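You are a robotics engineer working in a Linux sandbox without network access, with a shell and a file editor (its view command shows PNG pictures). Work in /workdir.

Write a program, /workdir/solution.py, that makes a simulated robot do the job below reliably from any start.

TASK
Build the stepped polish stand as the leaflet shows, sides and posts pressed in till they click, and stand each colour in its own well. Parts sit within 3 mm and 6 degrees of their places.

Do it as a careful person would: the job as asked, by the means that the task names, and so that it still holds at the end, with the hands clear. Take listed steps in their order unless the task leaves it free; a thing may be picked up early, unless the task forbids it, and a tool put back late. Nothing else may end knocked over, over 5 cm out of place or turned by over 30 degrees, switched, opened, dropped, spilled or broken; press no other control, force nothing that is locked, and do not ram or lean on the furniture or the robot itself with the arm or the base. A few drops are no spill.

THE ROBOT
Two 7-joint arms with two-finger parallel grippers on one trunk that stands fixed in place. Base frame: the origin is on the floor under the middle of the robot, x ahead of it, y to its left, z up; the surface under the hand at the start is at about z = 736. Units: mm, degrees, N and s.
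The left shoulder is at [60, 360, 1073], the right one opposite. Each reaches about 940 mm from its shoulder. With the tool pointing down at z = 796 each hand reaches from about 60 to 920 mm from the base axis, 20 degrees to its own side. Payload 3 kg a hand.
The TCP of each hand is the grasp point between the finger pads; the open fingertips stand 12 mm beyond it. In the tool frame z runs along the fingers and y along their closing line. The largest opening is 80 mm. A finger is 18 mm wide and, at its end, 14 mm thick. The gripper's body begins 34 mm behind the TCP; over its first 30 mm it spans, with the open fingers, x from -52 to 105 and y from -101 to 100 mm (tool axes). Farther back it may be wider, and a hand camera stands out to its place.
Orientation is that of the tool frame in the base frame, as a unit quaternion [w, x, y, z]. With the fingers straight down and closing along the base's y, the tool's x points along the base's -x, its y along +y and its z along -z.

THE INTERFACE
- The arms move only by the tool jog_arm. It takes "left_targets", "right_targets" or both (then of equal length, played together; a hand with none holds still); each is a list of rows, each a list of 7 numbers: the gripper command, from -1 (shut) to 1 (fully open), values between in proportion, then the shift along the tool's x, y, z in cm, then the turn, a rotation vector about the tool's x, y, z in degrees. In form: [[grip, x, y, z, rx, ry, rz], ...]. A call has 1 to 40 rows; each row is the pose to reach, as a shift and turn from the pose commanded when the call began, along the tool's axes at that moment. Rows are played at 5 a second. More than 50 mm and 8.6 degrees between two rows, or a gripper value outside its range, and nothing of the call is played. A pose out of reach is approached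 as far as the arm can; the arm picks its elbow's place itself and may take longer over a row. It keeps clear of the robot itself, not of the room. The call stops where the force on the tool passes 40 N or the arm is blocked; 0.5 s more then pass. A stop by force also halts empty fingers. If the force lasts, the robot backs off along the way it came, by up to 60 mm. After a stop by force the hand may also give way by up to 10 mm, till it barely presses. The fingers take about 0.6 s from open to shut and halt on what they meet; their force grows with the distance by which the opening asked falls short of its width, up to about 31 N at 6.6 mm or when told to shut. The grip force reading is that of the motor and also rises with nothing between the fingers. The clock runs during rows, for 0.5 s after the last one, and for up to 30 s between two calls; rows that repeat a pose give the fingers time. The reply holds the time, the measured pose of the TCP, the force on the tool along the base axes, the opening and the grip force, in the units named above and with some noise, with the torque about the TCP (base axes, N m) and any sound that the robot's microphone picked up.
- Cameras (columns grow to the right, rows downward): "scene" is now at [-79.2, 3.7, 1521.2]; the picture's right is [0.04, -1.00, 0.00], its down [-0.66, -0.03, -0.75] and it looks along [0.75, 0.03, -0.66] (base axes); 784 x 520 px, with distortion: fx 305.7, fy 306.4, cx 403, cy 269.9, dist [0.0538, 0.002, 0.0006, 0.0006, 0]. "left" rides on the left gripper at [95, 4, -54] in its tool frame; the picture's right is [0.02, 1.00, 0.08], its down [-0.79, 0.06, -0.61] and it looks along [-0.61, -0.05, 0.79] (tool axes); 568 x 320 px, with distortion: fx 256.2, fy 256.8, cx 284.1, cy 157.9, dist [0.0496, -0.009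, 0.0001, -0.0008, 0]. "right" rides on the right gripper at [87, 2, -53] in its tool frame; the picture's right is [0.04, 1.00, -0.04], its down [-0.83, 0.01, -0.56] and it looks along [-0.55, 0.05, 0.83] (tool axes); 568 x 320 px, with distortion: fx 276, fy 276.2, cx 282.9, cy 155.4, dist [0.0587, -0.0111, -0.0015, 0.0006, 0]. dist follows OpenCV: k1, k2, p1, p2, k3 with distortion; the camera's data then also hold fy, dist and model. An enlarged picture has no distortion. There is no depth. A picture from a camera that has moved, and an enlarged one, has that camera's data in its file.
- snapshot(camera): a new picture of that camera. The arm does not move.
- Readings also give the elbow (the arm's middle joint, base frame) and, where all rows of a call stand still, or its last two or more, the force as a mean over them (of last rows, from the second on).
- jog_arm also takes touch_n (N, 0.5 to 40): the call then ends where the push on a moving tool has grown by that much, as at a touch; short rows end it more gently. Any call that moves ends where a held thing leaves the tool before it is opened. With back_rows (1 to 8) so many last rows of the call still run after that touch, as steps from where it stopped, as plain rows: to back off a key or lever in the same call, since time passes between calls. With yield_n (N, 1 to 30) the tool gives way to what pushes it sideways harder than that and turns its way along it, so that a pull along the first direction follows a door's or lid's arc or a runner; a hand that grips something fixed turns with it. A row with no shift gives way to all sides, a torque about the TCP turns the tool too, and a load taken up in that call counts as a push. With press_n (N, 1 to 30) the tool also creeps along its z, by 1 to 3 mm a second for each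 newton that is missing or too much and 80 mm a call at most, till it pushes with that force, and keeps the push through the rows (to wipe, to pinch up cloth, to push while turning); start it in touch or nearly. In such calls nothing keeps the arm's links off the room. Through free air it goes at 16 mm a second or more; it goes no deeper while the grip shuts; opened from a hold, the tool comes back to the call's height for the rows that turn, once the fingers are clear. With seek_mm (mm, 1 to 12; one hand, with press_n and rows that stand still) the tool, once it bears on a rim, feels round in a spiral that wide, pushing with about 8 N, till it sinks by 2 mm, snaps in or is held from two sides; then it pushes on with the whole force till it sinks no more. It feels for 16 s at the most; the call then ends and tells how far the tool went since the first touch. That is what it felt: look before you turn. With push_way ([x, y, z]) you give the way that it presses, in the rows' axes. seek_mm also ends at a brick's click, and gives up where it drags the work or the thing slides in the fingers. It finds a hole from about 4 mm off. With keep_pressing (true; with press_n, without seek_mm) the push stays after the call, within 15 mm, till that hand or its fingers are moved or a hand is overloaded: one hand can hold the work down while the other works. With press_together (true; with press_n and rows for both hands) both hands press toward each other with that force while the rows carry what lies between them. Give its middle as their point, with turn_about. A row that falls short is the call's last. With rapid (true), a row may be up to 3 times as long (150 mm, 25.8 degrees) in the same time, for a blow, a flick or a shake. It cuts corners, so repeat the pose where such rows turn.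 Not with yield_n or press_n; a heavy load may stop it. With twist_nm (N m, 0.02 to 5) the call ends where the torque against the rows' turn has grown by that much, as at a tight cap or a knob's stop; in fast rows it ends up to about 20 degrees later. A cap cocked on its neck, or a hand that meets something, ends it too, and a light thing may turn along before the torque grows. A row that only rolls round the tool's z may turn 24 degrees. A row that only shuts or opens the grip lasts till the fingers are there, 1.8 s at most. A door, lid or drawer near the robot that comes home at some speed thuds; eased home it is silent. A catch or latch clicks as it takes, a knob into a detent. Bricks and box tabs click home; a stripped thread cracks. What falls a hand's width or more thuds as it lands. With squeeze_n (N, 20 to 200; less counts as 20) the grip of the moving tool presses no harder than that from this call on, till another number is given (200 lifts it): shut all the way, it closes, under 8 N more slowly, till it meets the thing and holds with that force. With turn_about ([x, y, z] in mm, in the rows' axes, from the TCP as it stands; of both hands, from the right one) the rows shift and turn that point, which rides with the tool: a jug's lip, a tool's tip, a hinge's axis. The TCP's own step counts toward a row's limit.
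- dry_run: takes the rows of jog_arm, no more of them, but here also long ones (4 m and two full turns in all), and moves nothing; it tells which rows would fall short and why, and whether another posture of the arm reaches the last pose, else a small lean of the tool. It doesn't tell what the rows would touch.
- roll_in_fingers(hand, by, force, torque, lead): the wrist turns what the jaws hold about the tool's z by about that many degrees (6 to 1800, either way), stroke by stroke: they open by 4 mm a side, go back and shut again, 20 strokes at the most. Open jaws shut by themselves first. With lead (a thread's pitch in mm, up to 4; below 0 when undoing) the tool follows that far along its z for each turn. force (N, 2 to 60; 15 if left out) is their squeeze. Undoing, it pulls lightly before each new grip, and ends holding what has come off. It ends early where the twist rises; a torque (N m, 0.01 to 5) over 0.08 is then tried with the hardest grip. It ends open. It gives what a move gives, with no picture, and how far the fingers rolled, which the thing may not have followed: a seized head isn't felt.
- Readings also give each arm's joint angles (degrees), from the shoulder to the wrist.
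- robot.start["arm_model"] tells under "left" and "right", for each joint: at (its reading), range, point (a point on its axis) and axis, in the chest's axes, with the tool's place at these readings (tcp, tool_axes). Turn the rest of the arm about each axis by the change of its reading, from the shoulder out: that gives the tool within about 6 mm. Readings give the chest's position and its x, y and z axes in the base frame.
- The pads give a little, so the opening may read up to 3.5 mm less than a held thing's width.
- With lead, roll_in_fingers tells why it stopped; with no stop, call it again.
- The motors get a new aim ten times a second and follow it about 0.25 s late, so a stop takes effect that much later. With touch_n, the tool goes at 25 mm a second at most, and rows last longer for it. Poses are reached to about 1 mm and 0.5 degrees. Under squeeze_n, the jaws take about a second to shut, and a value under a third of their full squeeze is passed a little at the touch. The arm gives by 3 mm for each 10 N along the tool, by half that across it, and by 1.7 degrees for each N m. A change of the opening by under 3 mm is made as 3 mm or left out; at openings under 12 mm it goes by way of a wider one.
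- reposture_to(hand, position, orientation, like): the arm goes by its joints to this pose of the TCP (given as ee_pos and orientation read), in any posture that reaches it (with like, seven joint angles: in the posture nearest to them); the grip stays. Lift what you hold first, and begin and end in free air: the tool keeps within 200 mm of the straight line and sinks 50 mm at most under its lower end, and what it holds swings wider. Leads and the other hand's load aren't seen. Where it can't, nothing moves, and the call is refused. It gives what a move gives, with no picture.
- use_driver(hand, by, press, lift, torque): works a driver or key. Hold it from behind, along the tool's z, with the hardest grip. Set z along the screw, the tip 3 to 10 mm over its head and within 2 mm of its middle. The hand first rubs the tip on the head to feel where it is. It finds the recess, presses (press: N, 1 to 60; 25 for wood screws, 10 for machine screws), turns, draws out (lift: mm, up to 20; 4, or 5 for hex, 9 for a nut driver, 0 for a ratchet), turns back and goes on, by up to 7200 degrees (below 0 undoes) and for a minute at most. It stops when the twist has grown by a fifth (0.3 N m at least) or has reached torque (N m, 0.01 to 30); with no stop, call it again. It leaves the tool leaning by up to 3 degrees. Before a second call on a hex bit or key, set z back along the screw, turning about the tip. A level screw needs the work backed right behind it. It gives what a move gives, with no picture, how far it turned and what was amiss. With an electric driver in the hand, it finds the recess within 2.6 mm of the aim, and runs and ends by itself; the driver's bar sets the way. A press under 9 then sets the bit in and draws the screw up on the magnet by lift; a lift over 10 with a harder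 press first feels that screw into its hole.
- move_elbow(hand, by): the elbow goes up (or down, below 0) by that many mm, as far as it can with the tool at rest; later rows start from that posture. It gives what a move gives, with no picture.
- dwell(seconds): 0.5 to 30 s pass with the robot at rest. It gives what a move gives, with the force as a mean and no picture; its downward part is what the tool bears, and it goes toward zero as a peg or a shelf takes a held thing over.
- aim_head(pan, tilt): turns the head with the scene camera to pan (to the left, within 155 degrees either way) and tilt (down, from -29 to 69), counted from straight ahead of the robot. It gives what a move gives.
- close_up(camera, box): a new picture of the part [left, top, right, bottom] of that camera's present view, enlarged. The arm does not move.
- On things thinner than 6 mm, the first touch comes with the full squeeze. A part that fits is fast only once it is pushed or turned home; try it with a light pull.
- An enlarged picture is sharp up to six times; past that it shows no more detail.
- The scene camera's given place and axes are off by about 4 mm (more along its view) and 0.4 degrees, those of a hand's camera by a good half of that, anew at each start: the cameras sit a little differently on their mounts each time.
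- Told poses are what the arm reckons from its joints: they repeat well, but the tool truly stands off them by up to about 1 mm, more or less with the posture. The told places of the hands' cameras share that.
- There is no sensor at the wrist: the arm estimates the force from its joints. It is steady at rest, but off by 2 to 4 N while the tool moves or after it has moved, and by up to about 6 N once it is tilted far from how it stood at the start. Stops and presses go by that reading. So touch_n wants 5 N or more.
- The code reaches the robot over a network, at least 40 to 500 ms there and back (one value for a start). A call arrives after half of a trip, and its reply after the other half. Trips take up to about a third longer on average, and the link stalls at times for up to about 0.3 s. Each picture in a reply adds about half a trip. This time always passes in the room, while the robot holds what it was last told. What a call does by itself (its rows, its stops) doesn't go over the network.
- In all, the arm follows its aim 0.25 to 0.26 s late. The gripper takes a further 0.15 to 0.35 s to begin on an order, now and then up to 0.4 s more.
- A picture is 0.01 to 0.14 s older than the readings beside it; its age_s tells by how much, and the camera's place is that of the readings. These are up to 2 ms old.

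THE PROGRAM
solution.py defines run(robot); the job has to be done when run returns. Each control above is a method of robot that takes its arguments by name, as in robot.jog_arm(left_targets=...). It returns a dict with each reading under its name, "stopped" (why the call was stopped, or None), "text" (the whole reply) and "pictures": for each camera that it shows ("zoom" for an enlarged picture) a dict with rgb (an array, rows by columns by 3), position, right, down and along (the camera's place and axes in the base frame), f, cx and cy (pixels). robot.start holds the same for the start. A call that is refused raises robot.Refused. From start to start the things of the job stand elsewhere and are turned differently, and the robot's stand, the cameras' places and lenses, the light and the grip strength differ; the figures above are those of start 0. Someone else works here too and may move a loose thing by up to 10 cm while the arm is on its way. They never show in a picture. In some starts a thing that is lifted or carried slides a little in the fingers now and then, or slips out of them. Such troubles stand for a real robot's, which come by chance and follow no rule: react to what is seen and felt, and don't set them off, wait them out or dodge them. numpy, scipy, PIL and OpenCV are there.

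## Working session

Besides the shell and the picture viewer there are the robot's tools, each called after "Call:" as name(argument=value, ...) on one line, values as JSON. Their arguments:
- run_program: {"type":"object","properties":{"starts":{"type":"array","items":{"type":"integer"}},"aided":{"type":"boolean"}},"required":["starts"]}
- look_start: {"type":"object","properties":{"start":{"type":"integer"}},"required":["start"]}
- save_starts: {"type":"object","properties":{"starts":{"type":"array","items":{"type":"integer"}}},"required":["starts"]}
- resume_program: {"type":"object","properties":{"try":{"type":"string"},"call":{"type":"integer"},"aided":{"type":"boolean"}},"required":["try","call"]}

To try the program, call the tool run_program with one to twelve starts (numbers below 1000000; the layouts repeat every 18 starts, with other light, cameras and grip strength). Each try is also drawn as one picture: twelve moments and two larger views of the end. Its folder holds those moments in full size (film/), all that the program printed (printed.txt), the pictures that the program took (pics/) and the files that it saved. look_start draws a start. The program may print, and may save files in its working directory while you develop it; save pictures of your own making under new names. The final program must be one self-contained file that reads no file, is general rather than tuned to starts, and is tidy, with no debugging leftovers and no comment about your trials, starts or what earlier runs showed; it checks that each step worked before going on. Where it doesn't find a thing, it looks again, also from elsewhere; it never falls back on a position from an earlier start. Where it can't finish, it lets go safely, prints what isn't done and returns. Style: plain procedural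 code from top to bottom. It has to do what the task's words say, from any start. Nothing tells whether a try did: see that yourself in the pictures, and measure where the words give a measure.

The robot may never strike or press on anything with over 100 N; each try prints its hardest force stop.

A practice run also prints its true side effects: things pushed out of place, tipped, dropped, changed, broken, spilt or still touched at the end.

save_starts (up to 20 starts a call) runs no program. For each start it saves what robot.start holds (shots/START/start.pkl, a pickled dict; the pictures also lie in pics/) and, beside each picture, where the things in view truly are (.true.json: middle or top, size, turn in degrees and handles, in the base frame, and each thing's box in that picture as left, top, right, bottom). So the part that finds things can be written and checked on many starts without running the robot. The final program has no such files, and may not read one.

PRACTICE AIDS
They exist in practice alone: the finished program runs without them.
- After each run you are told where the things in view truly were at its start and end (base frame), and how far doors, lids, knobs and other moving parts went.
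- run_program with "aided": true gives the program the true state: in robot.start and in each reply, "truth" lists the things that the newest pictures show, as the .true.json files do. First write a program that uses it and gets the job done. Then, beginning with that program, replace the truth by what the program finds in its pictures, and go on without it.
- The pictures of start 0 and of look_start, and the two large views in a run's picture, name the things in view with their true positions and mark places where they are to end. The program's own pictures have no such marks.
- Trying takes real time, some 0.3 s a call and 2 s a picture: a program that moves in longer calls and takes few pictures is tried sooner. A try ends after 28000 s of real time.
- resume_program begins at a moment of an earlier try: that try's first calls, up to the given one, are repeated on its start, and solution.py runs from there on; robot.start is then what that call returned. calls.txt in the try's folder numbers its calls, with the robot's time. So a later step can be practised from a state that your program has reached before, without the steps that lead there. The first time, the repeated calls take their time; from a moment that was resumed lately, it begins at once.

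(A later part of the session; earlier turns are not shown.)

Call:
run_program(starts=[642,643,644,645,646,647,648,649,650,651,652,653], aided=false)

```text
start 642: the program ran to its end; ended at 1073 s after 604 calls; force stops 0; side effects: none; picture: runs/047_start642/film.png
truly, at the start (base frame, mm): header sign middle [833.0, 170.0, 779.0], turned 77.0 degrees; bottle ledge middle [645.0, 208.0, 761.0], turned 75.0 degrees; purple tester bottle middle [617.0, -416.0, 790.0], turned 49.0 degrees; beige tester bottle middle [658.0, -427.0, 790.0], turned 2.0 degrees; pink tester bottle middle [657.0, -362.0, 790.0], turned -139.0 degrees; red tester bottle middle [591.0, -215.0, 790.0], turned 15.0 degrees; bottle ledge middle [725.0, 178.0, 761.0], turned 77.0 degrees; black tester bottle middle [651.0, -206.0, 790.0], turned -112.0 degrees; orange tester bottle middle [573.0, -339.0, 790.0], turned -162.0 degrees; blue tester bottle middle [582.0, -271.0, 790.0], turned 11.0 degrees; green tester bottle middle [705.0, -235.0, 790.0], turned 55.0 degrees; bottle ledge middle [798.0, 186.0, 761.0], turned 75.0 degrees; white tester bottle middle [636.0, -286.0, 790.0], turned 146.0 degrees; yellow tester bottle middle [541.0, -395.0, 790.0], turned 95.0 degrees; brown tester bottle middle [630.0, -330.0, 790.0], turned 53.0 degrees; teal tester bottle middle [678.0, -280.0, 790.0], turned -57.0 degrees
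truly, at the end (base frame, mm): header sign middle [804.0, -86.0, 944.0], turned 82.0 degrees; bottle ledge middle [678.0, -67.0, 793.0], turned 82.0 degrees; purple tester bottle middle [686.0, -8.0, 826.0], turned -89.0 degrees; beige tester bottle middle [681.0, -48.0, 826.0], turned -51.0 degrees; pink tester bottle middle [676.0, -87.0, 826.0], turned -173.0 degrees; red tester bottle middle [670.0, -126.0, 826.0], turned -46.0 degrees; bottle ledge middle [765.0, -80.0, 849.0], turned 82.0 degrees; black tester bottle middle [731.0, -15.0, 854.0], turned 157.0 degrees; orange tester bottle middle [725.0, -53.0, 854.0], turned 121.0 degrees; blue tester bottle middle [719.0, -92.0, 854.0], turned -81.0 degrees; green tester bottle middle [713.0, -132.0, 854.0], turned -11.0 degrees; bottle ledge middle [721.0, -73.0, 821.0], turned 82.0 degrees; white tester bottle middle [773.0, -21.0, 882.0], turned -22.0 degrees; yellow tester bottle middle [768.0, -61.0, 882.0], turned 25.0 degrees; brown tester bottle middle [763.0, -99.0, 882.0], turned -107.0 degrees; teal tester bottle middle [757.0, -138.0, 882.0], turned -168.0 degrees
Setback: the ledge does not lie as expected

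start 643: the program ran to its end; ended at 1165 s after 622 calls; force stops 0; side effects: none; picture: runs/047_start643/film.png
truly, at the start (base frame, mm): header sign middle [850.0, 135.0, 774.0], turned 86.0 degrees; bottle ledge middle [649.0, 149.0, 755.0], turned 77.0 degrees; black tester bottle middle [673.0, -321.0, 785.0], turned 125.0 degrees; beige tester bottle middle [644.0, -392.0, 785.0], turned 28.0 degrees; pink tester bottle middle [613.0, -244.0, 785.0], turned 109.0 degrees; red tester bottle middle [567.0, -239.0, 785.0], turned 58.0 degrees; bottle ledge middle [715.0, 142.0, 755.0], turned 81.0 degrees; white tester bottle middle [660.0, -258.0, 785.0], turned 69.0 degrees; orange tester bottle middle [597.0, -374.0, 785.0], turned 81.0 degrees; blue tester bottle middle [559.0, -330.0, 785.0], turned -126.0 degrees; teal tester bottle middle [522.0, -386.0, 785.0], turned -35.0 degrees; bottle ledge middle [778.0, 132.0, 755.0], turned 77.0 degrees; green tester bottle middle [586.0, -435.0, 785.0], turned -123.0 degrees; purple tester bottle middle [513.0, -426.0, 785.0], turned 89.0 degrees; brown tester bottle middle [620.0, -313.0, 785.0], turned 25.0 degrees; yellow tester bottle middle [647.0, -474.0, 785.0], turned 123.0 degrees
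truly, at the end (base frame, mm): header sign middle [803.0, -129.0, 943.0], turned 80.0 degrees; bottle ledge middle [674.0, -104.0, 788.0], turned 79.0 degrees; black tester bottle middle [686.0, -45.0, 822.0], turned 4.0 degrees; beige tester bottle middle [678.0, -85.0, 822.0], turned 63.0 degrees; pink tester bottle middle [671.0, -124.0, 822.0], turned 75.0 degrees; red tester bottle middle [663.0, -164.0, 822.0], turned -51.0 degrees; bottle ledge middle [720.0, -112.0, 817.0], turned 79.0 degrees; white tester bottle middle [730.0, -53.0, 851.0], turned 47.0 degrees; orange tester bottle middle [724.0, -93.0, 851.0], turned -58.0 degrees; blue tester bottle middle [716.0, -132.0, 851.0], turned 127.0 degrees; teal tester bottle middle [708.0, -173.0, 851.0], turned -126.0 degrees; bottle ledge middle [764.0, -121.0, 846.0], turned 79.0 degrees; green tester bottle middle [775.0, -61.0, 880.0], turned 114.0 degrees; purple tester bottle middle [768.0, -101.0, 880.0], turned 11.0 degrees; brown tester bottle middle [761.0, -142.0, 880.0], turned -113.0 degrees; yellow tester bottle middle [753.0, -180.0, 880.0], turned 66.0 degrees

start 644: the program ran to its end; ended at 1148 s after 662 calls; force stops 0; side effects: none; picture: runs/047_start644/film.png
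truly, at the start (base frame, mm): header sign middle [722.0, 456.0, 771.0], turned 105.0 degrees; bottle ledge middle [521.0, 416.0, 752.0], turned 106.0 degrees; green tester bottle middle [702.0, -163.0, 781.0], turned 177.0 degrees; beige tester bottle middle [733.0, -29.0, 781.0], turned 174.0 degrees; pink tester bottle middle [648.0, 13.0, 781.0], turned 3.0 degrees; red tester bottle middle [605.0, -12.0, 781.0], turned 155.0 degrees; bottle ledge middle [600.0, 400.0, 752.0], turned -84.0 degrees; blue tester bottle middle [685.0, -34.0, 781.0], turned 17.0 degrees; teal tester bottle middle [772.0, -139.0, 781.0], turned -70.0 degrees; black tester bottle middle [659.0, -155.0, 781.0], turned -37.0 degrees; orange tester bottle middle [713.0, 35.0, 781.0], turned 79.0 degrees; bottle ledge middle [669.0, 433.0, 752.0], turned 101.0 degrees; purple tester bottle middle [752.0, -82.0, 781.0], turned 0.0 degrees; white tester bottle middle [680.0, -120.0, 781.0], turned -127.0 degrees; brown tester bottle middle [627.0, -125.0, 781.0], turned -60.0 degrees; yellow tester bottle middle [617.0, -64.0, 781.0], turned 26.0 degrees
truly, at the end (base frame, mm): header sign middle [778.0, 198.0, 937.0], turned 104.0 degrees; bottle ledge middle [653.0, 169.0, 784.0], turned 104.0 degrees; green tester bottle middle [639.0, 227.0, 817.0], turned 102.0 degrees; beige tester bottle middle [648.0, 189.0, 817.0], turned 118.0 degrees; pink tester bottle middle [658.0, 149.0, 817.0], turned -84.0 degrees; red tester bottle middle [667.0, 111.0, 817.0], turned 126.0 degrees; bottle ledge middle [697.0, 179.0, 813.0], turned -76.0 degrees; blue tester bottle middle [682.0, 237.0, 846.0], turned 4.0 degrees; teal tester bottle middle [692.0, 198.0, 846.0], turned -99.0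 degrees; black tester bottle middle [701.0, 160.0, 846.0], turned 6.0 degrees; orange tester bottle middle [711.0, 121.0, 846.0], turned 81.0 degrees; bottle ledge middle [740.0, 189.0, 841.0], turned 104.0 degrees; purple tester bottle middle [726.0, 248.0, 875.0], turned 105.0 degrees; white tester bottle middle [736.0, 209.0, 875.0], turned -131.0 degrees; brown tester bottle middle [744.0, 169.0, 875.0], turned -30.0 degrees; yellow tester bottle middle [755.0, 131.0, 875.0], turned -45.0 degrees
Setback: stopped in row 8 (left hand): the force on the tool changed by as much as was asked; the commanded pose now lies on the row's line, as far along as the tool got

start 645: the program ran to its end; ended at 1015 s after 600 calls; force stops 0; side effects: none; picture: runs/047_start645/film.png
truly, at the start (base frame, mm): header sign middle [796.0, 333.0, 765.0], turned 91.0 degrees; bottle ledge middle [588.0, 326.0, 746.0], turned -68.0 degrees; black tester bottle middle [732.0, -85.0, 776.0], turned -31.0 degrees; beige tester bottle middle [709.0, -282.0, 776.0], turned 118.0 degrees; pink tester bottle middle [630.0, -119.0, 776.0], turned 151.0 degrees; red tester bottle middle [617.0, -215.0, 776.0], turned -131.0 degrees; bottle ledge middle [653.0, 334.0, 746.0], turned -71.0 degrees; white tester bottle middle [752.0, -138.0, 776.0], turned -162.0 degrees; orange tester bottle middle [637.0, -164.0, 776.0], turned 44.0 degrees; blue tester bottle middle [682.0, -210.0, 776.0], turned 68.0 degrees; teal tester bottle middle [695.0, -156.0, 776.0], turned 29.0 degrees; bottle ledge middle [732.0, 327.0, 746.0], turned -75.0 degrees; green tester bottle middle [667.0, -96.0, 776.0], turned 155.0 degrees; purple tester bottle middle [738.0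, -219.0, 776.0], turned -31.0 degrees; brown tester bottle middle [752.0, -266.0, 776.0], turned 41.0 degrees; yellow tester bottle middle [624.0, -297.0, 776.0], turned -26.0 degrees
truly, at the end (base frame, mm): header sign middle [820.0, 76.0, 936.0], turned 94.0 degrees; bottle ledge middle [734.0, 69.0, 808.0], turned -85.0 degrees; black tester bottle middle [685.0, 126.0, 813.0], turned -92.0 degrees; beige tester bottle middle [688.0, 87.0, 813.0], turned 56.0 degrees; pink tester bottle middle [691.0, 45.0, 813.0], turned 133.0 degrees; red tester bottle middle [694.0, 5.0, 813.0], turned -176.0 degrees; bottle ledge middle [780.0, 73.0, 838.0], turned 94.0 degrees; white tester bottle middle [729.0, 130.0, 842.0], turned 99.0 degrees; orange tester bottle middle [733.0, 90.0, 842.0], turned 103.0 degrees; blue tester bottle middle [735.0, 50.0, 842.0], turned 22.0 degrees; teal tester bottle middle [739.0, 8.0, 842.0], turned -62.0 degrees; bottle ledge middle [689.0, 66.0, 779.0], turned -85.0 degrees; green tester bottle middle [776.0, 133.0, 872.0], turned 169.0 degrees; purple tester bottle middle [778.0, 93.0, 872.0], turned -120.0 degrees; brown tester bottle middle [782.0, 53.0, 872.0], turned -64.0 degrees; yellow tester bottle middle [785.0, 11.0, 872.0], turned -89.0 degrees

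start 646: the program ran to its end; ended at 1247 s after 651 calls; force stops 0; side effects: none; picture: runs/047_start646/film.png
truly, at the start (base frame, mm): header sign middle [857.0, 264.0, 774.0], turned 88.0 degrees; bottle ledge middle [648.0, 258.0, 754.0], turned 92.0 degrees; purple tester bottle middle [710.0, -213.0, 785.0], turned -14.0 degrees; beige tester bottle middle [649.0, -176.0, 785.0], turned -159.0 degrees; pink tester bottle middle [722.0, -309.0, 785.0], turned 114.0 degrees; red tester bottle middle [732.0, -147.0, 785.0], turned -161.0 degrees; bottle ledge middle [719.0, 259.0, 754.0], turned 89.0 degrees; black tester bottle middle [600.0, -202.0, 785.0], turned 74.0 degrees; orange tester bottle middle [588.0, -272.0, 785.0], turned -51.0 degrees; blue tester bottle middle [715.0, -368.0, 785.0], turned 129.0 degrees; green tester bottle middle [603.0, -363.0, 785.0], turned -7.0 degrees; bottle ledge middle [780.0, 267.0, 754.0], turned 88.0 degrees; white tester bottle middle [592.0, -148.0, 785.0], turned -91.0 degrees; yellow tester bottle middle [640.0, -340.0, 785.0], turned 173.0 degrees; brown tester bottle middle [649.0, -233.0, 785.0], turned 25.0 degrees; teal tester bottle middle [643.0, -295.0, 785.0], turned 140.0 degrees
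truly, at the end (base frame, mm): header sign middle [826.0, 0.0, 946.0], turned 88.0 degrees; bottle ledge middle [693.0, 5.0, 788.0], turned 88.0 degrees; purple tester bottle middle [696.0, 67.0, 822.0], turned -150.0 degrees; beige tester bottle middle [694.0, 25.0, 822.0], turned 128.0 degrees; pink tester bottle middle [693.0, -15.0, 822.0], turned 118.0 degrees; red tester bottle middle [690.0, -57.0, 822.0], turned -177.0 degrees; bottle ledge middle [739.0, 3.0, 817.0], turned 88.0 degrees; black tester bottle middle [742.0, 65.0, 852.0], turned 104.0 degrees; orange tester bottle middle [740.0, 24.0, 852.0], turned 176.0 degrees; blue tester bottle middle [739.0, -17.0, 852.0], turned 54.0 degrees; green tester bottle middle [737.0, -59.0, 852.0], turned -46.0 degrees; bottle ledge middle [785.0, 1.0, 847.0], turned 88.0 degrees; white tester bottle middle [788.0, 63.0, 881.0], turned 13.0 degrees; yellow tester bottle middle [786.0, 22.0, 881.0], turned 66.0 degrees; brown tester bottle middle [785.0, -20.0, 881.0], turned -124.0 degrees; teal tester bottle middle [783.0, -60.0, 881.0], turned 35.0 degrees
Setback: the ledge is not in the fingers

start 647: the program ran to its end; ended at 1176 s after 620 calls; force stops 0; side effects: none; picture: runs/047_start647/film.png
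truly, at the start (base frame, mm): header sign middle [764.0, 414.0, 774.0], turned 100.0 degrees; bottle ledge middle [522.0, 388.0, 754.0], turned 101.0 degrees; green tester bottle middle [755.0, -234.0, 784.0], turned -97.0 degrees; beige tester bottle middle [686.0, -93.0, 784.0], turned -118.0 degrees; pink tester bottle middle [754.0, -134.0, 784.0], turned 91.0 degrees; red tester bottle middle [607.0, -124.0, 784.0], turned -149.0 degrees; bottle ledge middle [607.0, 383.0, 754.0], turned 103.0 degrees; blue tester bottle middle [656.0, -53.0, 784.0], turned 163.0 degrees; teal tester bottle middle [633.0, -161.0, 784.0], turned 178.0 degrees; black tester bottle middle [625.0, -245.0, 784.0], turned -115.0 degrees; orange tester bottle middle [733.0, -94.0, 784.0], turned 74.0 degrees; bottle ledge middle [697.0, 396.0, 754.0], turned 108.0 degrees; purple tester bottle middle [686.0, -208.0, 784.0], turned -117.0 degrees; white tester bottle middle [613.0, -68.0, 784.0], turned 82.0 degrees; brown tester bottle middle [674.0, -164.0, 784.0], turned -108.0 degrees; yellow tester bottle middle [736.0, -51.0, 784.0], turned -78.0 degrees
truly, at the end (base frame, mm): header sign middle [788.0, 150.0, 945.0], turned 100.0 degrees; bottle ledge middle [748.0, 143.0, 846.0], turned -80.0 degrees; green tester bottle middle [647.0, 188.0, 822.0], turned -138.0 degrees; beige tester bottle middle [654.0, 148.0, 822.0], turned -149.0 degrees; pink tester bottle middle [662.0, 107.0, 822.0], turned 89.0 degrees; red tester bottle middle [669.0, 66.0, 822.0], turned 179.0 degrees; bottle ledge middle [657.0, 127.0, 788.0], turned 100.0 degrees; blue tester bottle middle [693.0, 196.0, 851.0], turned -121.0 degrees; teal tester bottle middle [700.0, 156.0, 851.0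], turned 70.0 degrees; black tester bottle middle [707.0, 116.0, 851.0], turned -160.0 degrees; orange tester bottle middle [715.0, 75.0, 851.0], turned 42.0 degrees; bottle ledge middle [703.0, 135.0, 817.0], turned 100.0 degrees; purple tester bottle middle [738.0, 204.0, 881.0], turned 150.0 degrees; white tester bottle middle [745.0, 163.0, 881.0], turned 111.0 degrees; brown tester bottle middle [752.0, 123.0, 881.0], turned 166.0 degrees; yellow tester bottle middle [759.0, 82.0, 881.0], turned -124.0 degrees

start 648: the program ran to its end; ended at 1127 s after 663 calls; force stops 1, the hardest at 383 N; side effects: none; picture: runs/047_start648/film.png
truly, at the start (base frame, mm): header sign middle [829.0, 290.0, 768.0], turned 92.0 degrees; bottle ledge middle [613.0, 293.0, 750.0], turned 83.0 degrees; black tester bottle middle [692.0, -127.0, 779.0], turned 102.0 degrees; beige tester bottle middle [729.0, -305.0, 779.0], turned -9.0 degrees; pink tester bottle middle [607.0, -124.0, 779.0], turned -77.0 degrees; red tester bottle middle [729.0, -115.0, 779.0], turned 50.0 degrees; bottle ledge middle [692.0, 281.0, 750.0], turned 90.0 degrees; teal tester bottle middle [671.0, -259.0, 779.0], turned -120.0 degrees; yellow tester bottle middle [676.0, -312.0, 779.0], turned -32.0 degrees; blue tester bottle middle [637.0, -290.0, 779.0], turned 62.0 degrees; purple tester bottle middle [733.0, -254.0, 779.0], turned 60.0 degrees; bottle ledge middle [768.0, 280.0, 750.0], turned 96.0 degrees; green tester bottle middle [723.0, -176.0, 779.0], turned 109.0 degrees; white tester bottle middle [634.0, -241.0, 779.0], turned -39.0 degrees; brown tester bottle middle [676.0, -172.0, 779.0], turned -115.0 degrees; orange tester bottle middle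 [638.0, -195.0, 779.0], turned 77.0 degrees
truly, at the end (base frame, mm): header sign middle [820.0, 38.0, 931.0], turned 93.0 degrees; bottle ledge middle [695.0, 34.0, 781.0], turned 93.0 degrees; black tester bottle middle [693.0, 92.0, 814.0], turned 57.0 degrees; beige tester bottle middle [693.0, 54.0, 814.0], turned -6.0 degrees; pink tester bottle middle [695.0, 15.0, 814.0], turned -62.0 degrees; red tester bottle middle [697.0, -25.0, 814.0], turned 38.0 degrees; bottle ledge middle [782.0, 37.0, 837.0], turned 92.0 degrees; teal tester bottle middle [735.0, 94.0, 842.0], turned -77.0 degrees; yellow tester bottle middle [738.0, 55.0, 842.0], turned -111.0 degrees; blue tester bottle middle [740.0, 16.0, 842.0], turned 14.0 degrees; purple tester bottle middle [741.0, -24.0, 842.0], turned 135.0 degrees; bottle ledge middle [738.0, 36.0, 809.0], turned -88.0 degrees; green tester bottle middle [779.0, 95.0, 870.0], turned -26.0 degrees; white tester bottle middle [781.0, 56.0, 870.0], turned -7.0 degrees; brown tester bottle middle [783.0, 17.0, 870.0], turned 115.0 degrees; orange tester bottle middle [784.0, -22.0, 870.0], turned 107.0 degrees
Setback: stopped in row 1 (left hand): the force on the tool passed its limit at 383 N (the readings are from after the stop); the commanded pose is now the measured one
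Setback: stopped in row 9 (left hand): the force on the tool changed by as much as was asked; the commanded pose now lies on the row's line, as far along as the tool got
Setback: stopped in row 8 (left hand): the force on the tool changed by as much as was asked; the commanded pose now lies on the row's line, as far along as the tool got

start 649: the program ran to its end; ended at 984 s after 581 calls; force stops 0; side effects: none; picture: runs/047_start649/film.png
truly, at the start (base frame, mm): header sign middle [869.0, 101.0, 779.0], turned 78.0 degrees; bottle ledge middle [652.0, 158.0, 760.0], turned 88.0 degrees; green tester bottle middle [625.0, -265.0, 790.0], turned -153.0 degrees; beige tester bottle middle [625.0, -418.0, 790.0], turned 72.0 degrees; pink tester bottle middle [643.0, -311.0, 790.0], turned -8.0 degrees; red tester bottle middle [614.0, -488.0, 790.0], turned 142.0 degrees; bottle ledge middle [722.0, 119.0, 760.0], turned 77.0 degrees; blue tester bottle middle [593.0, -387.0, 790.0], turned 17.0 degrees; teal tester bottle middle [537.0, -387.0, 790.0], turned -123.0 degrees; black tester bottle middle [550.0, -482.0, 790.0], turned -150.0 degrees; orange tester bottle middle [537.0, -347.0, 790.0], turned -27.0 degrees; bottle ledge middle [791.0, 123.0, 760.0], turned 73.0 degrees; purple tester bottle middle [633.0, -360.0, 790.0], turned 11.0 degrees; white tester bottle middle [596.0, -319.0, 790.0], turned -103.0 degrees; brown tester bottle middle [563.0, -257.0, 790.0], turned 176.0 degrees; yellow tester bottle middle [528.0, -443.0, 790.0], turned 26.0 degrees
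truly, at the end (base frame, mm): header sign middle [791.0, -151.0, 949.0], turned 77.0 degrees; bottle ledge middle [664.0, -122.0, 793.0], turned 77.0 degrees; green tester bottle middle [679.0, -62.0, 827.0], turned 118.0 degrees; beige tester bottle middle [669.0, -102.0, 827.0], turned 100.0 degrees; pink tester bottle middle [660.0, -141.0, 827.0], turned -51.0 degrees; red tester bottle middle [651.0, -181.0, 827.0], turned 113.0 degrees; bottle ledge middle [708.0, -132.0, 822.0], turned 77.0 degrees; blue tester bottle middle [722.0, -72.0, 856.0], turned -167.0 degrees; teal tester bottle middle [713.0, -112.0, 856.0], turned 151.0 degrees; black tester bottle middle [703.0, -152.0, 856.0], turned 164.0 degrees; orange tester bottle middle [695.0, -191.0, 856.0], turned -83.0 degrees; bottle ledge middle [753.0, -142.0, 851.0], turned 77.0 degrees; purple tester bottle middle [767.0, -82.0, 885.0], turned -159.0 degrees; white tester bottle middle [758.0, -122.0, 885.0], turned 108.0 degrees; brown tester bottle middle [748.0, -161.0, 885.0], turned -169.0 degrees; yellow tester bottle middle [740.0, -201.0, 885.0], turned -51.0 degrees

start 650: the program ran to its end; ended at 984 s after 533 calls; force stops 0; side effects: none; picture: runs/047_start650/film.png
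truly, at the start (base frame, mm): header sign middle [805.0, 313.0, 777.0], turned 93.0 degrees; bottle ledge middle [580.0, 303.0, 758.0], turned 79.0 degrees; black tester bottle middle [695.0, -92.0, 787.0], turned 92.0 degrees; beige tester bottle middle [712.0, -249.0, 787.0], turned 110.0 degrees; pink tester bottle middle [649.0, -308.0, 787.0], turned -92.0 degrees; red tester bottle middle [734.0, -294.0, 787.0], turned 67.0 degrees; bottle ledge middle [658.0, 283.0, 758.0], turned 86.0 degrees; teal tester bottle middle [643.0, -105.0, 787.0], turned 132.0 degrees; yellow tester bottle middle [607.0, -174.0, 787.0], turned 174.0 degrees; blue tester bottle middle [648.0, -160.0, 787.0], turned -126.0 degrees; purple tester bottle middle [596.0, -218.0, 787.0], turned -74.0 degrees; bottle ledge middle [731.0, 331.0, 758.0], turned 94.0 degrees; green tester bottle middle [699.0, -177.0, 787.0], turned 107.0 degrees; white tester bottle middle [624.0, -278.0, 787.0], turned -61.0 degrees; brown tester bottle middle [587.0, -99.0, 787.0], turned 157.0 degrees; orange tester bottle middle [650.0, -238.0, 787.0], turned 14.0 degrees
truly, at the end (base frame, mm): header sign middle [797.0, 57.0, 943.0], turned 93.0 degrees; bottle ledge middle [669.0, 51.0, 790.0], turned 93.0 degrees; black tester bottle middle [667.0, 110.0, 824.0], turned 3.0 degrees; beige tester bottle middle [669.0, 70.0, 824.0], turned 126.0 degrees; pink tester bottle middle [671.0, 31.0, 824.0], turned -66.0 degrees; red tester bottle middle [673.0, -8.0, 824.0], turned 60.0 degrees; bottle ledge middle [714.0, 52.0, 819.0], turned 93.0 degrees; teal tester bottle middle [711.0, 112.0, 852.0], turned 161.0 degrees; yellow tester bottle middle [713.0, 72.0, 852.0], turned 128.0 degrees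; blue tester bottle middle [715.0, 32.0, 852.0], turned 111.0 degrees; purple tester bottle middle [717.0, -7.0, 852.0], turned -109.0 degrees; bottle ledge middle [759.0, 55.0, 847.0], turned 93.0 degrees; green tester bottle middle [756.0, 115.0, 881.0], turned -34.0 degrees; white tester bottle middle [758.0, 76.0, 881.0], turned -17.0 degrees; brown tester bottle middle [760.0, 36.0, 881.0], turned -99.0 degrees; orange tester bottle middle [762.0, -4.0, 881.0], turned -157.0 degrees

start 651: the program ran to its end; ended at 1722 s after 751 calls; force stops 0; side effects: none; picture: runs/047_start651/film.png
truly, at the start (base frame, mm): header sign middle [814.0, 322.0, 780.0], turned 93.0 degrees; bottle ledge middle [576.0, 316.0, 760.0], turned 94.0 degrees; white tester bottle middle [707.0, -314.0, 791.0], turned -57.0 degrees; beige tester bottle middle [708.0, -114.0, 791.0], turned -177.0 degrees; pink tester bottle middle [593.0, -327.0, 791.0], turned -27.0 degrees; red tester bottle middle [599.0, -213.0, 791.0], turned 81.0 degrees; bottle ledge middle [646.0, 308.0, 760.0], turned 96.0 degrees; black tester bottle middle [590.0, -277.0, 791.0], turned -72.0 degrees; blue tester bottle middle [582.0, -118.0, 791.0], turned -139.0 degrees; teal tester bottle middle [659.0, -172.0, 791.0], turned -171.0 degrees; orange tester bottle middle [733.0, -261.0, 791.0], turned -164.0 degrees; bottle ledge middle [744.0, 293.0, 760.0], turned 77.0 degrees; purple tester bottle middle [704.0, -210.0, 791.0], turned -113.0 degrees; yellow tester bottle middle [675.0, -273.0, 791.0], turned 51.0 degrees; brown tester bottle middle [660.0, -335.0, 791.0], turned -4.0 degrees; green tester bottle middle [669.0, -131.0, 791.0], turned 178.0 degrees
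truly, at the end (base frame, mm): header sign middle [808.0, 52.0, 955.0], turned 93.0 degrees; bottle ledge middle [721.0, 46.0, 824.0], turned 94.0 degrees; white tester bottle middle [671.0, 107.0, 829.0], turned -113.0 degrees; beige tester bottle middle [674.0, 64.0, 829.0], turned 106.0 degrees; pink tester bottle middle [676.0, 23.0, 829.0], turned -71.0 degrees; red tester bottle middle [679.0, -19.0, 829.0], turned 39.0 degrees; bottle ledge middle [768.0, 49.0, 854.0], turned -86.0 degrees; black tester bottle middle [718.0, 108.0, 859.0], turned 169.0 degrees; blue tester bottle middle [719.0, 66.0, 859.0], turned -46.0 degrees; teal tester bottle middle [723.0, 25.0, 859.0], turned 133.0 degrees; orange tester bottle middle [725.0, -17.0, 859.0], turned 151.0 degrees; bottle ledge middle [674.0, 43.0, 794.0], turned 94.0 degrees; purple tester bottle middle [765.0, 112.0, 889.0], turned 167.0 degrees; yellow tester bottle middle [767.0, 71.0, 889.0], turned -33.0 degrees; brown tester bottle middle [769.0, 29.0, 889.0], turned -74.0 degrees; green tester bottle middle [772.0, -14.0, 889.0], turned -104.0 degrees
Setback: the side does not lie as expected

start 652: the program ran to its end; ended at 1117 s after 592 calls; force stops 0; side effects: none; picture: runs/047_start652/film.png
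truly, at the start (base frame, mm): header sign middle [847.0, 140.0, 771.0], turned 82.0 degrees; bottle ledge middle [621.0, 161.0, 753.0], turned 99.0 degrees; white tester bottle middle [615.0, -267.0, 782.0], turned 154.0 degrees; beige tester bottle middle [664.0, -256.0, 782.0], turned -36.0 degrees; pink tester bottle middle [578.0, -243.0, 782.0], turned 117.0 degrees; red tester bottle middle [648.0, -457.0, 782.0], turned -60.0 degrees; bottle ledge middle [703.0, 173.0, 753.0], turned 86.0 degrees; green tester bottle middle [547.0, -295.0, 782.0], turned -173.0 degrees; black tester bottle middle [557.0, -351.0, 782.0], turned 178.0 degrees; yellow tester bottle middle [614.0, -411.0, 782.0], turned -50.0 degrees; purple tester bottle middle [543.0, -428.0, 782.0], turned -131.0 degrees; bottle ledge middle [777.0, 165.0, 753.0], turned 79.0 degrees; orange tester bottle middle [654.0, -384.0, 782.0], turned 18.0 degrees; teal tester bottle middle [626.0, -310.0, 782.0], turned -75.0 degrees; brown tester bottle middle [614.0, -365.0, 782.0], turned 119.0 degrees; blue tester bottle middle [678.0, -317.0, 782.0], turned 111.0 degrees
truly, at the end (base frame, mm): header sign middle [792.0, -109.0, 937.0], turned 82.0 degrees; bottle ledge middle [666.0, -92.0, 785.0], turned 82.0 degrees; white tester bottle middle [674.0, -33.0, 818.0], turned 53.0 degrees; beige tester bottle middle [668.0, -73.0, 818.0], turned -80.0 degrees; pink tester bottle middle [663.0, -112.0, 818.0], turned 31.0 degrees; red tester bottle middle [657.0, -151.0, 818.0], turned -62.0 degrees; bottle ledge middle [710.0, -98.0, 813.0], turned 82.0 degrees; green tester bottle middle [718.0, -39.0, 846.0], turned -157.0 degrees; black tester bottle middle [713.0, -78.0, 846.0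], turned -148.0 degrees; yellow tester bottle middle [707.0, -117.0, 846.0], turned -21.0 degrees; purple tester bottle middle [701.0, -157.0, 846.0], turned 130.0 degrees; bottle ledge middle [753.0, -105.0, 841.0], turned 82.0 degrees; orange tester bottle middle [761.0, -46.0, 875.0], turned -117.0 degrees; teal tester bottle middle [756.0, -85.0, 875.0], turned -178.0 degrees; brown tester bottle middle [750.0, -125.0, 875.0], turned -41.0 degrees; blue tester bottle middle [744.0, -165.0, 875.0], turned 9.0 degrees

start 653: the program ran to its end; ended at 1042 s after 584 calls; force stops 0; side effects: none; picture: runs/047_start653/film.png
truly, at the start (base frame, mm): header sign middle [799.0, 323.0, 774.0], turned 86.0 degrees; bottle ledge middle [579.0, 306.0, 754.0], turned 101.0 degrees; green tester bottle middle [595.0, -230.0, 785.0], turned -64.0 degrees; beige tester bottle middle [587.0, -173.0, 785.0], turned 88.0 degrees; pink tester bottle middle [649.0, -289.0, 785.0], turned -100.0 degrees; red tester bottle middle [722.0, -218.0, 785.0], turned 62.0 degrees; bottle ledge middle [647.0, 311.0, 754.0], turned 101.0 degrees; blue tester bottle middle [597.0, -294.0, 785.0], turned 74.0 degrees; teal tester bottle middle [654.0, -247.0, 785.0], turned -134.0 degrees; black tester bottle middle [634.0, -180.0, 785.0], turned -149.0 degrees; orange tester bottle middle [717.0, -288.0, 785.0], turned 23.0 degrees; bottle ledge middle [745.0, 307.0, 754.0], turned 87.0 degrees; purple tester bottle middle [598.0, -97.0, 785.0], turned -5.0 degrees; white tester bottle middle [648.0, -95.0, 785.0], turned -6.0 degrees; brown tester bottle middle [718.0, -158.0, 785.0], turned -102.0 degrees; yellow tester bottle middle [730.0, -107.0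, 785.0], turned 66.0 degrees
truly, at the end (base frame, mm): header sign middle [807.0, 60.0, 945.0], turned 92.0 degrees; bottle ledge middle [720.0, 56.0, 817.0], turned 92.0 degrees; green tester bottle middle [673.0, 115.0, 822.0], turned -154.0 degrees; beige tester bottle middle [675.0, 74.0, 822.0], turned 147.0 degrees; pink tester bottle middle [677.0, 33.0, 822.0], turned -132.0 degrees; red tester bottle middle [678.0, -8.0, 822.0], turned 47.0 degrees; bottle ledge middle [767.0, 58.0, 847.0], turned -88.0 degrees; blue tester bottle middle [719.0, 118.0, 851.0], turned -4.0 degrees; teal tester bottle middle [720.0, 77.0, 851.0], turned 135.0 degrees; black tester bottle middle [721.0, 36.0, 851.0], turned 107.0 degrees; orange tester bottle middle [723.0, -5.0, 851.0], turned -52.0 degrees; bottle ledge middle [675.0, 54.0, 788.0], turned 92.0 degrees; purple tester bottle middle [765.0, 119.0, 881.0], turned 72.0 degrees; white tester bottle middle [766.0, 78.0, 881.0], turned 16.0 degrees; brown tester bottle middle [767.0, 37.0, 881.0], turned 155.0 degrees; yellow tester bottle middle [769.0, -4.0, 881.0], turned -34.0 degrees
```

```bash
cd /workdir; ls runs | tail -15; ls runs/047_start648; cat runs/047_start648/printed.txt | head -40; wc -l runs/047_start648/calls.txt
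```

```text
043_start635
045_start631
046_start631
047_start642
047_start643
047_start644
047_start645
047_start646
047_start647
047_start648
047_start649
047_start650
047_start651
047_start652
047_start653
calls.txt
film
film.png
pics
printed.txt
solution.py
Setback: stopped in row 1 (left hand): the force on the tool passed its limit at 383 N (the readings are from after the stop); the commanded pose is now the measured one
Setback: stopped in row 9 (left hand): the force on the tool changed by as much as was asked; the commanded pose now lies on the row's line, as far along as the tool got
Setback: stopped in row 8 (left hand): the force on the tool changed by as much as was asked; the commanded pose now lies on the row's line, as far along as the tool got
663 runs/047_start648/calls.txt
```

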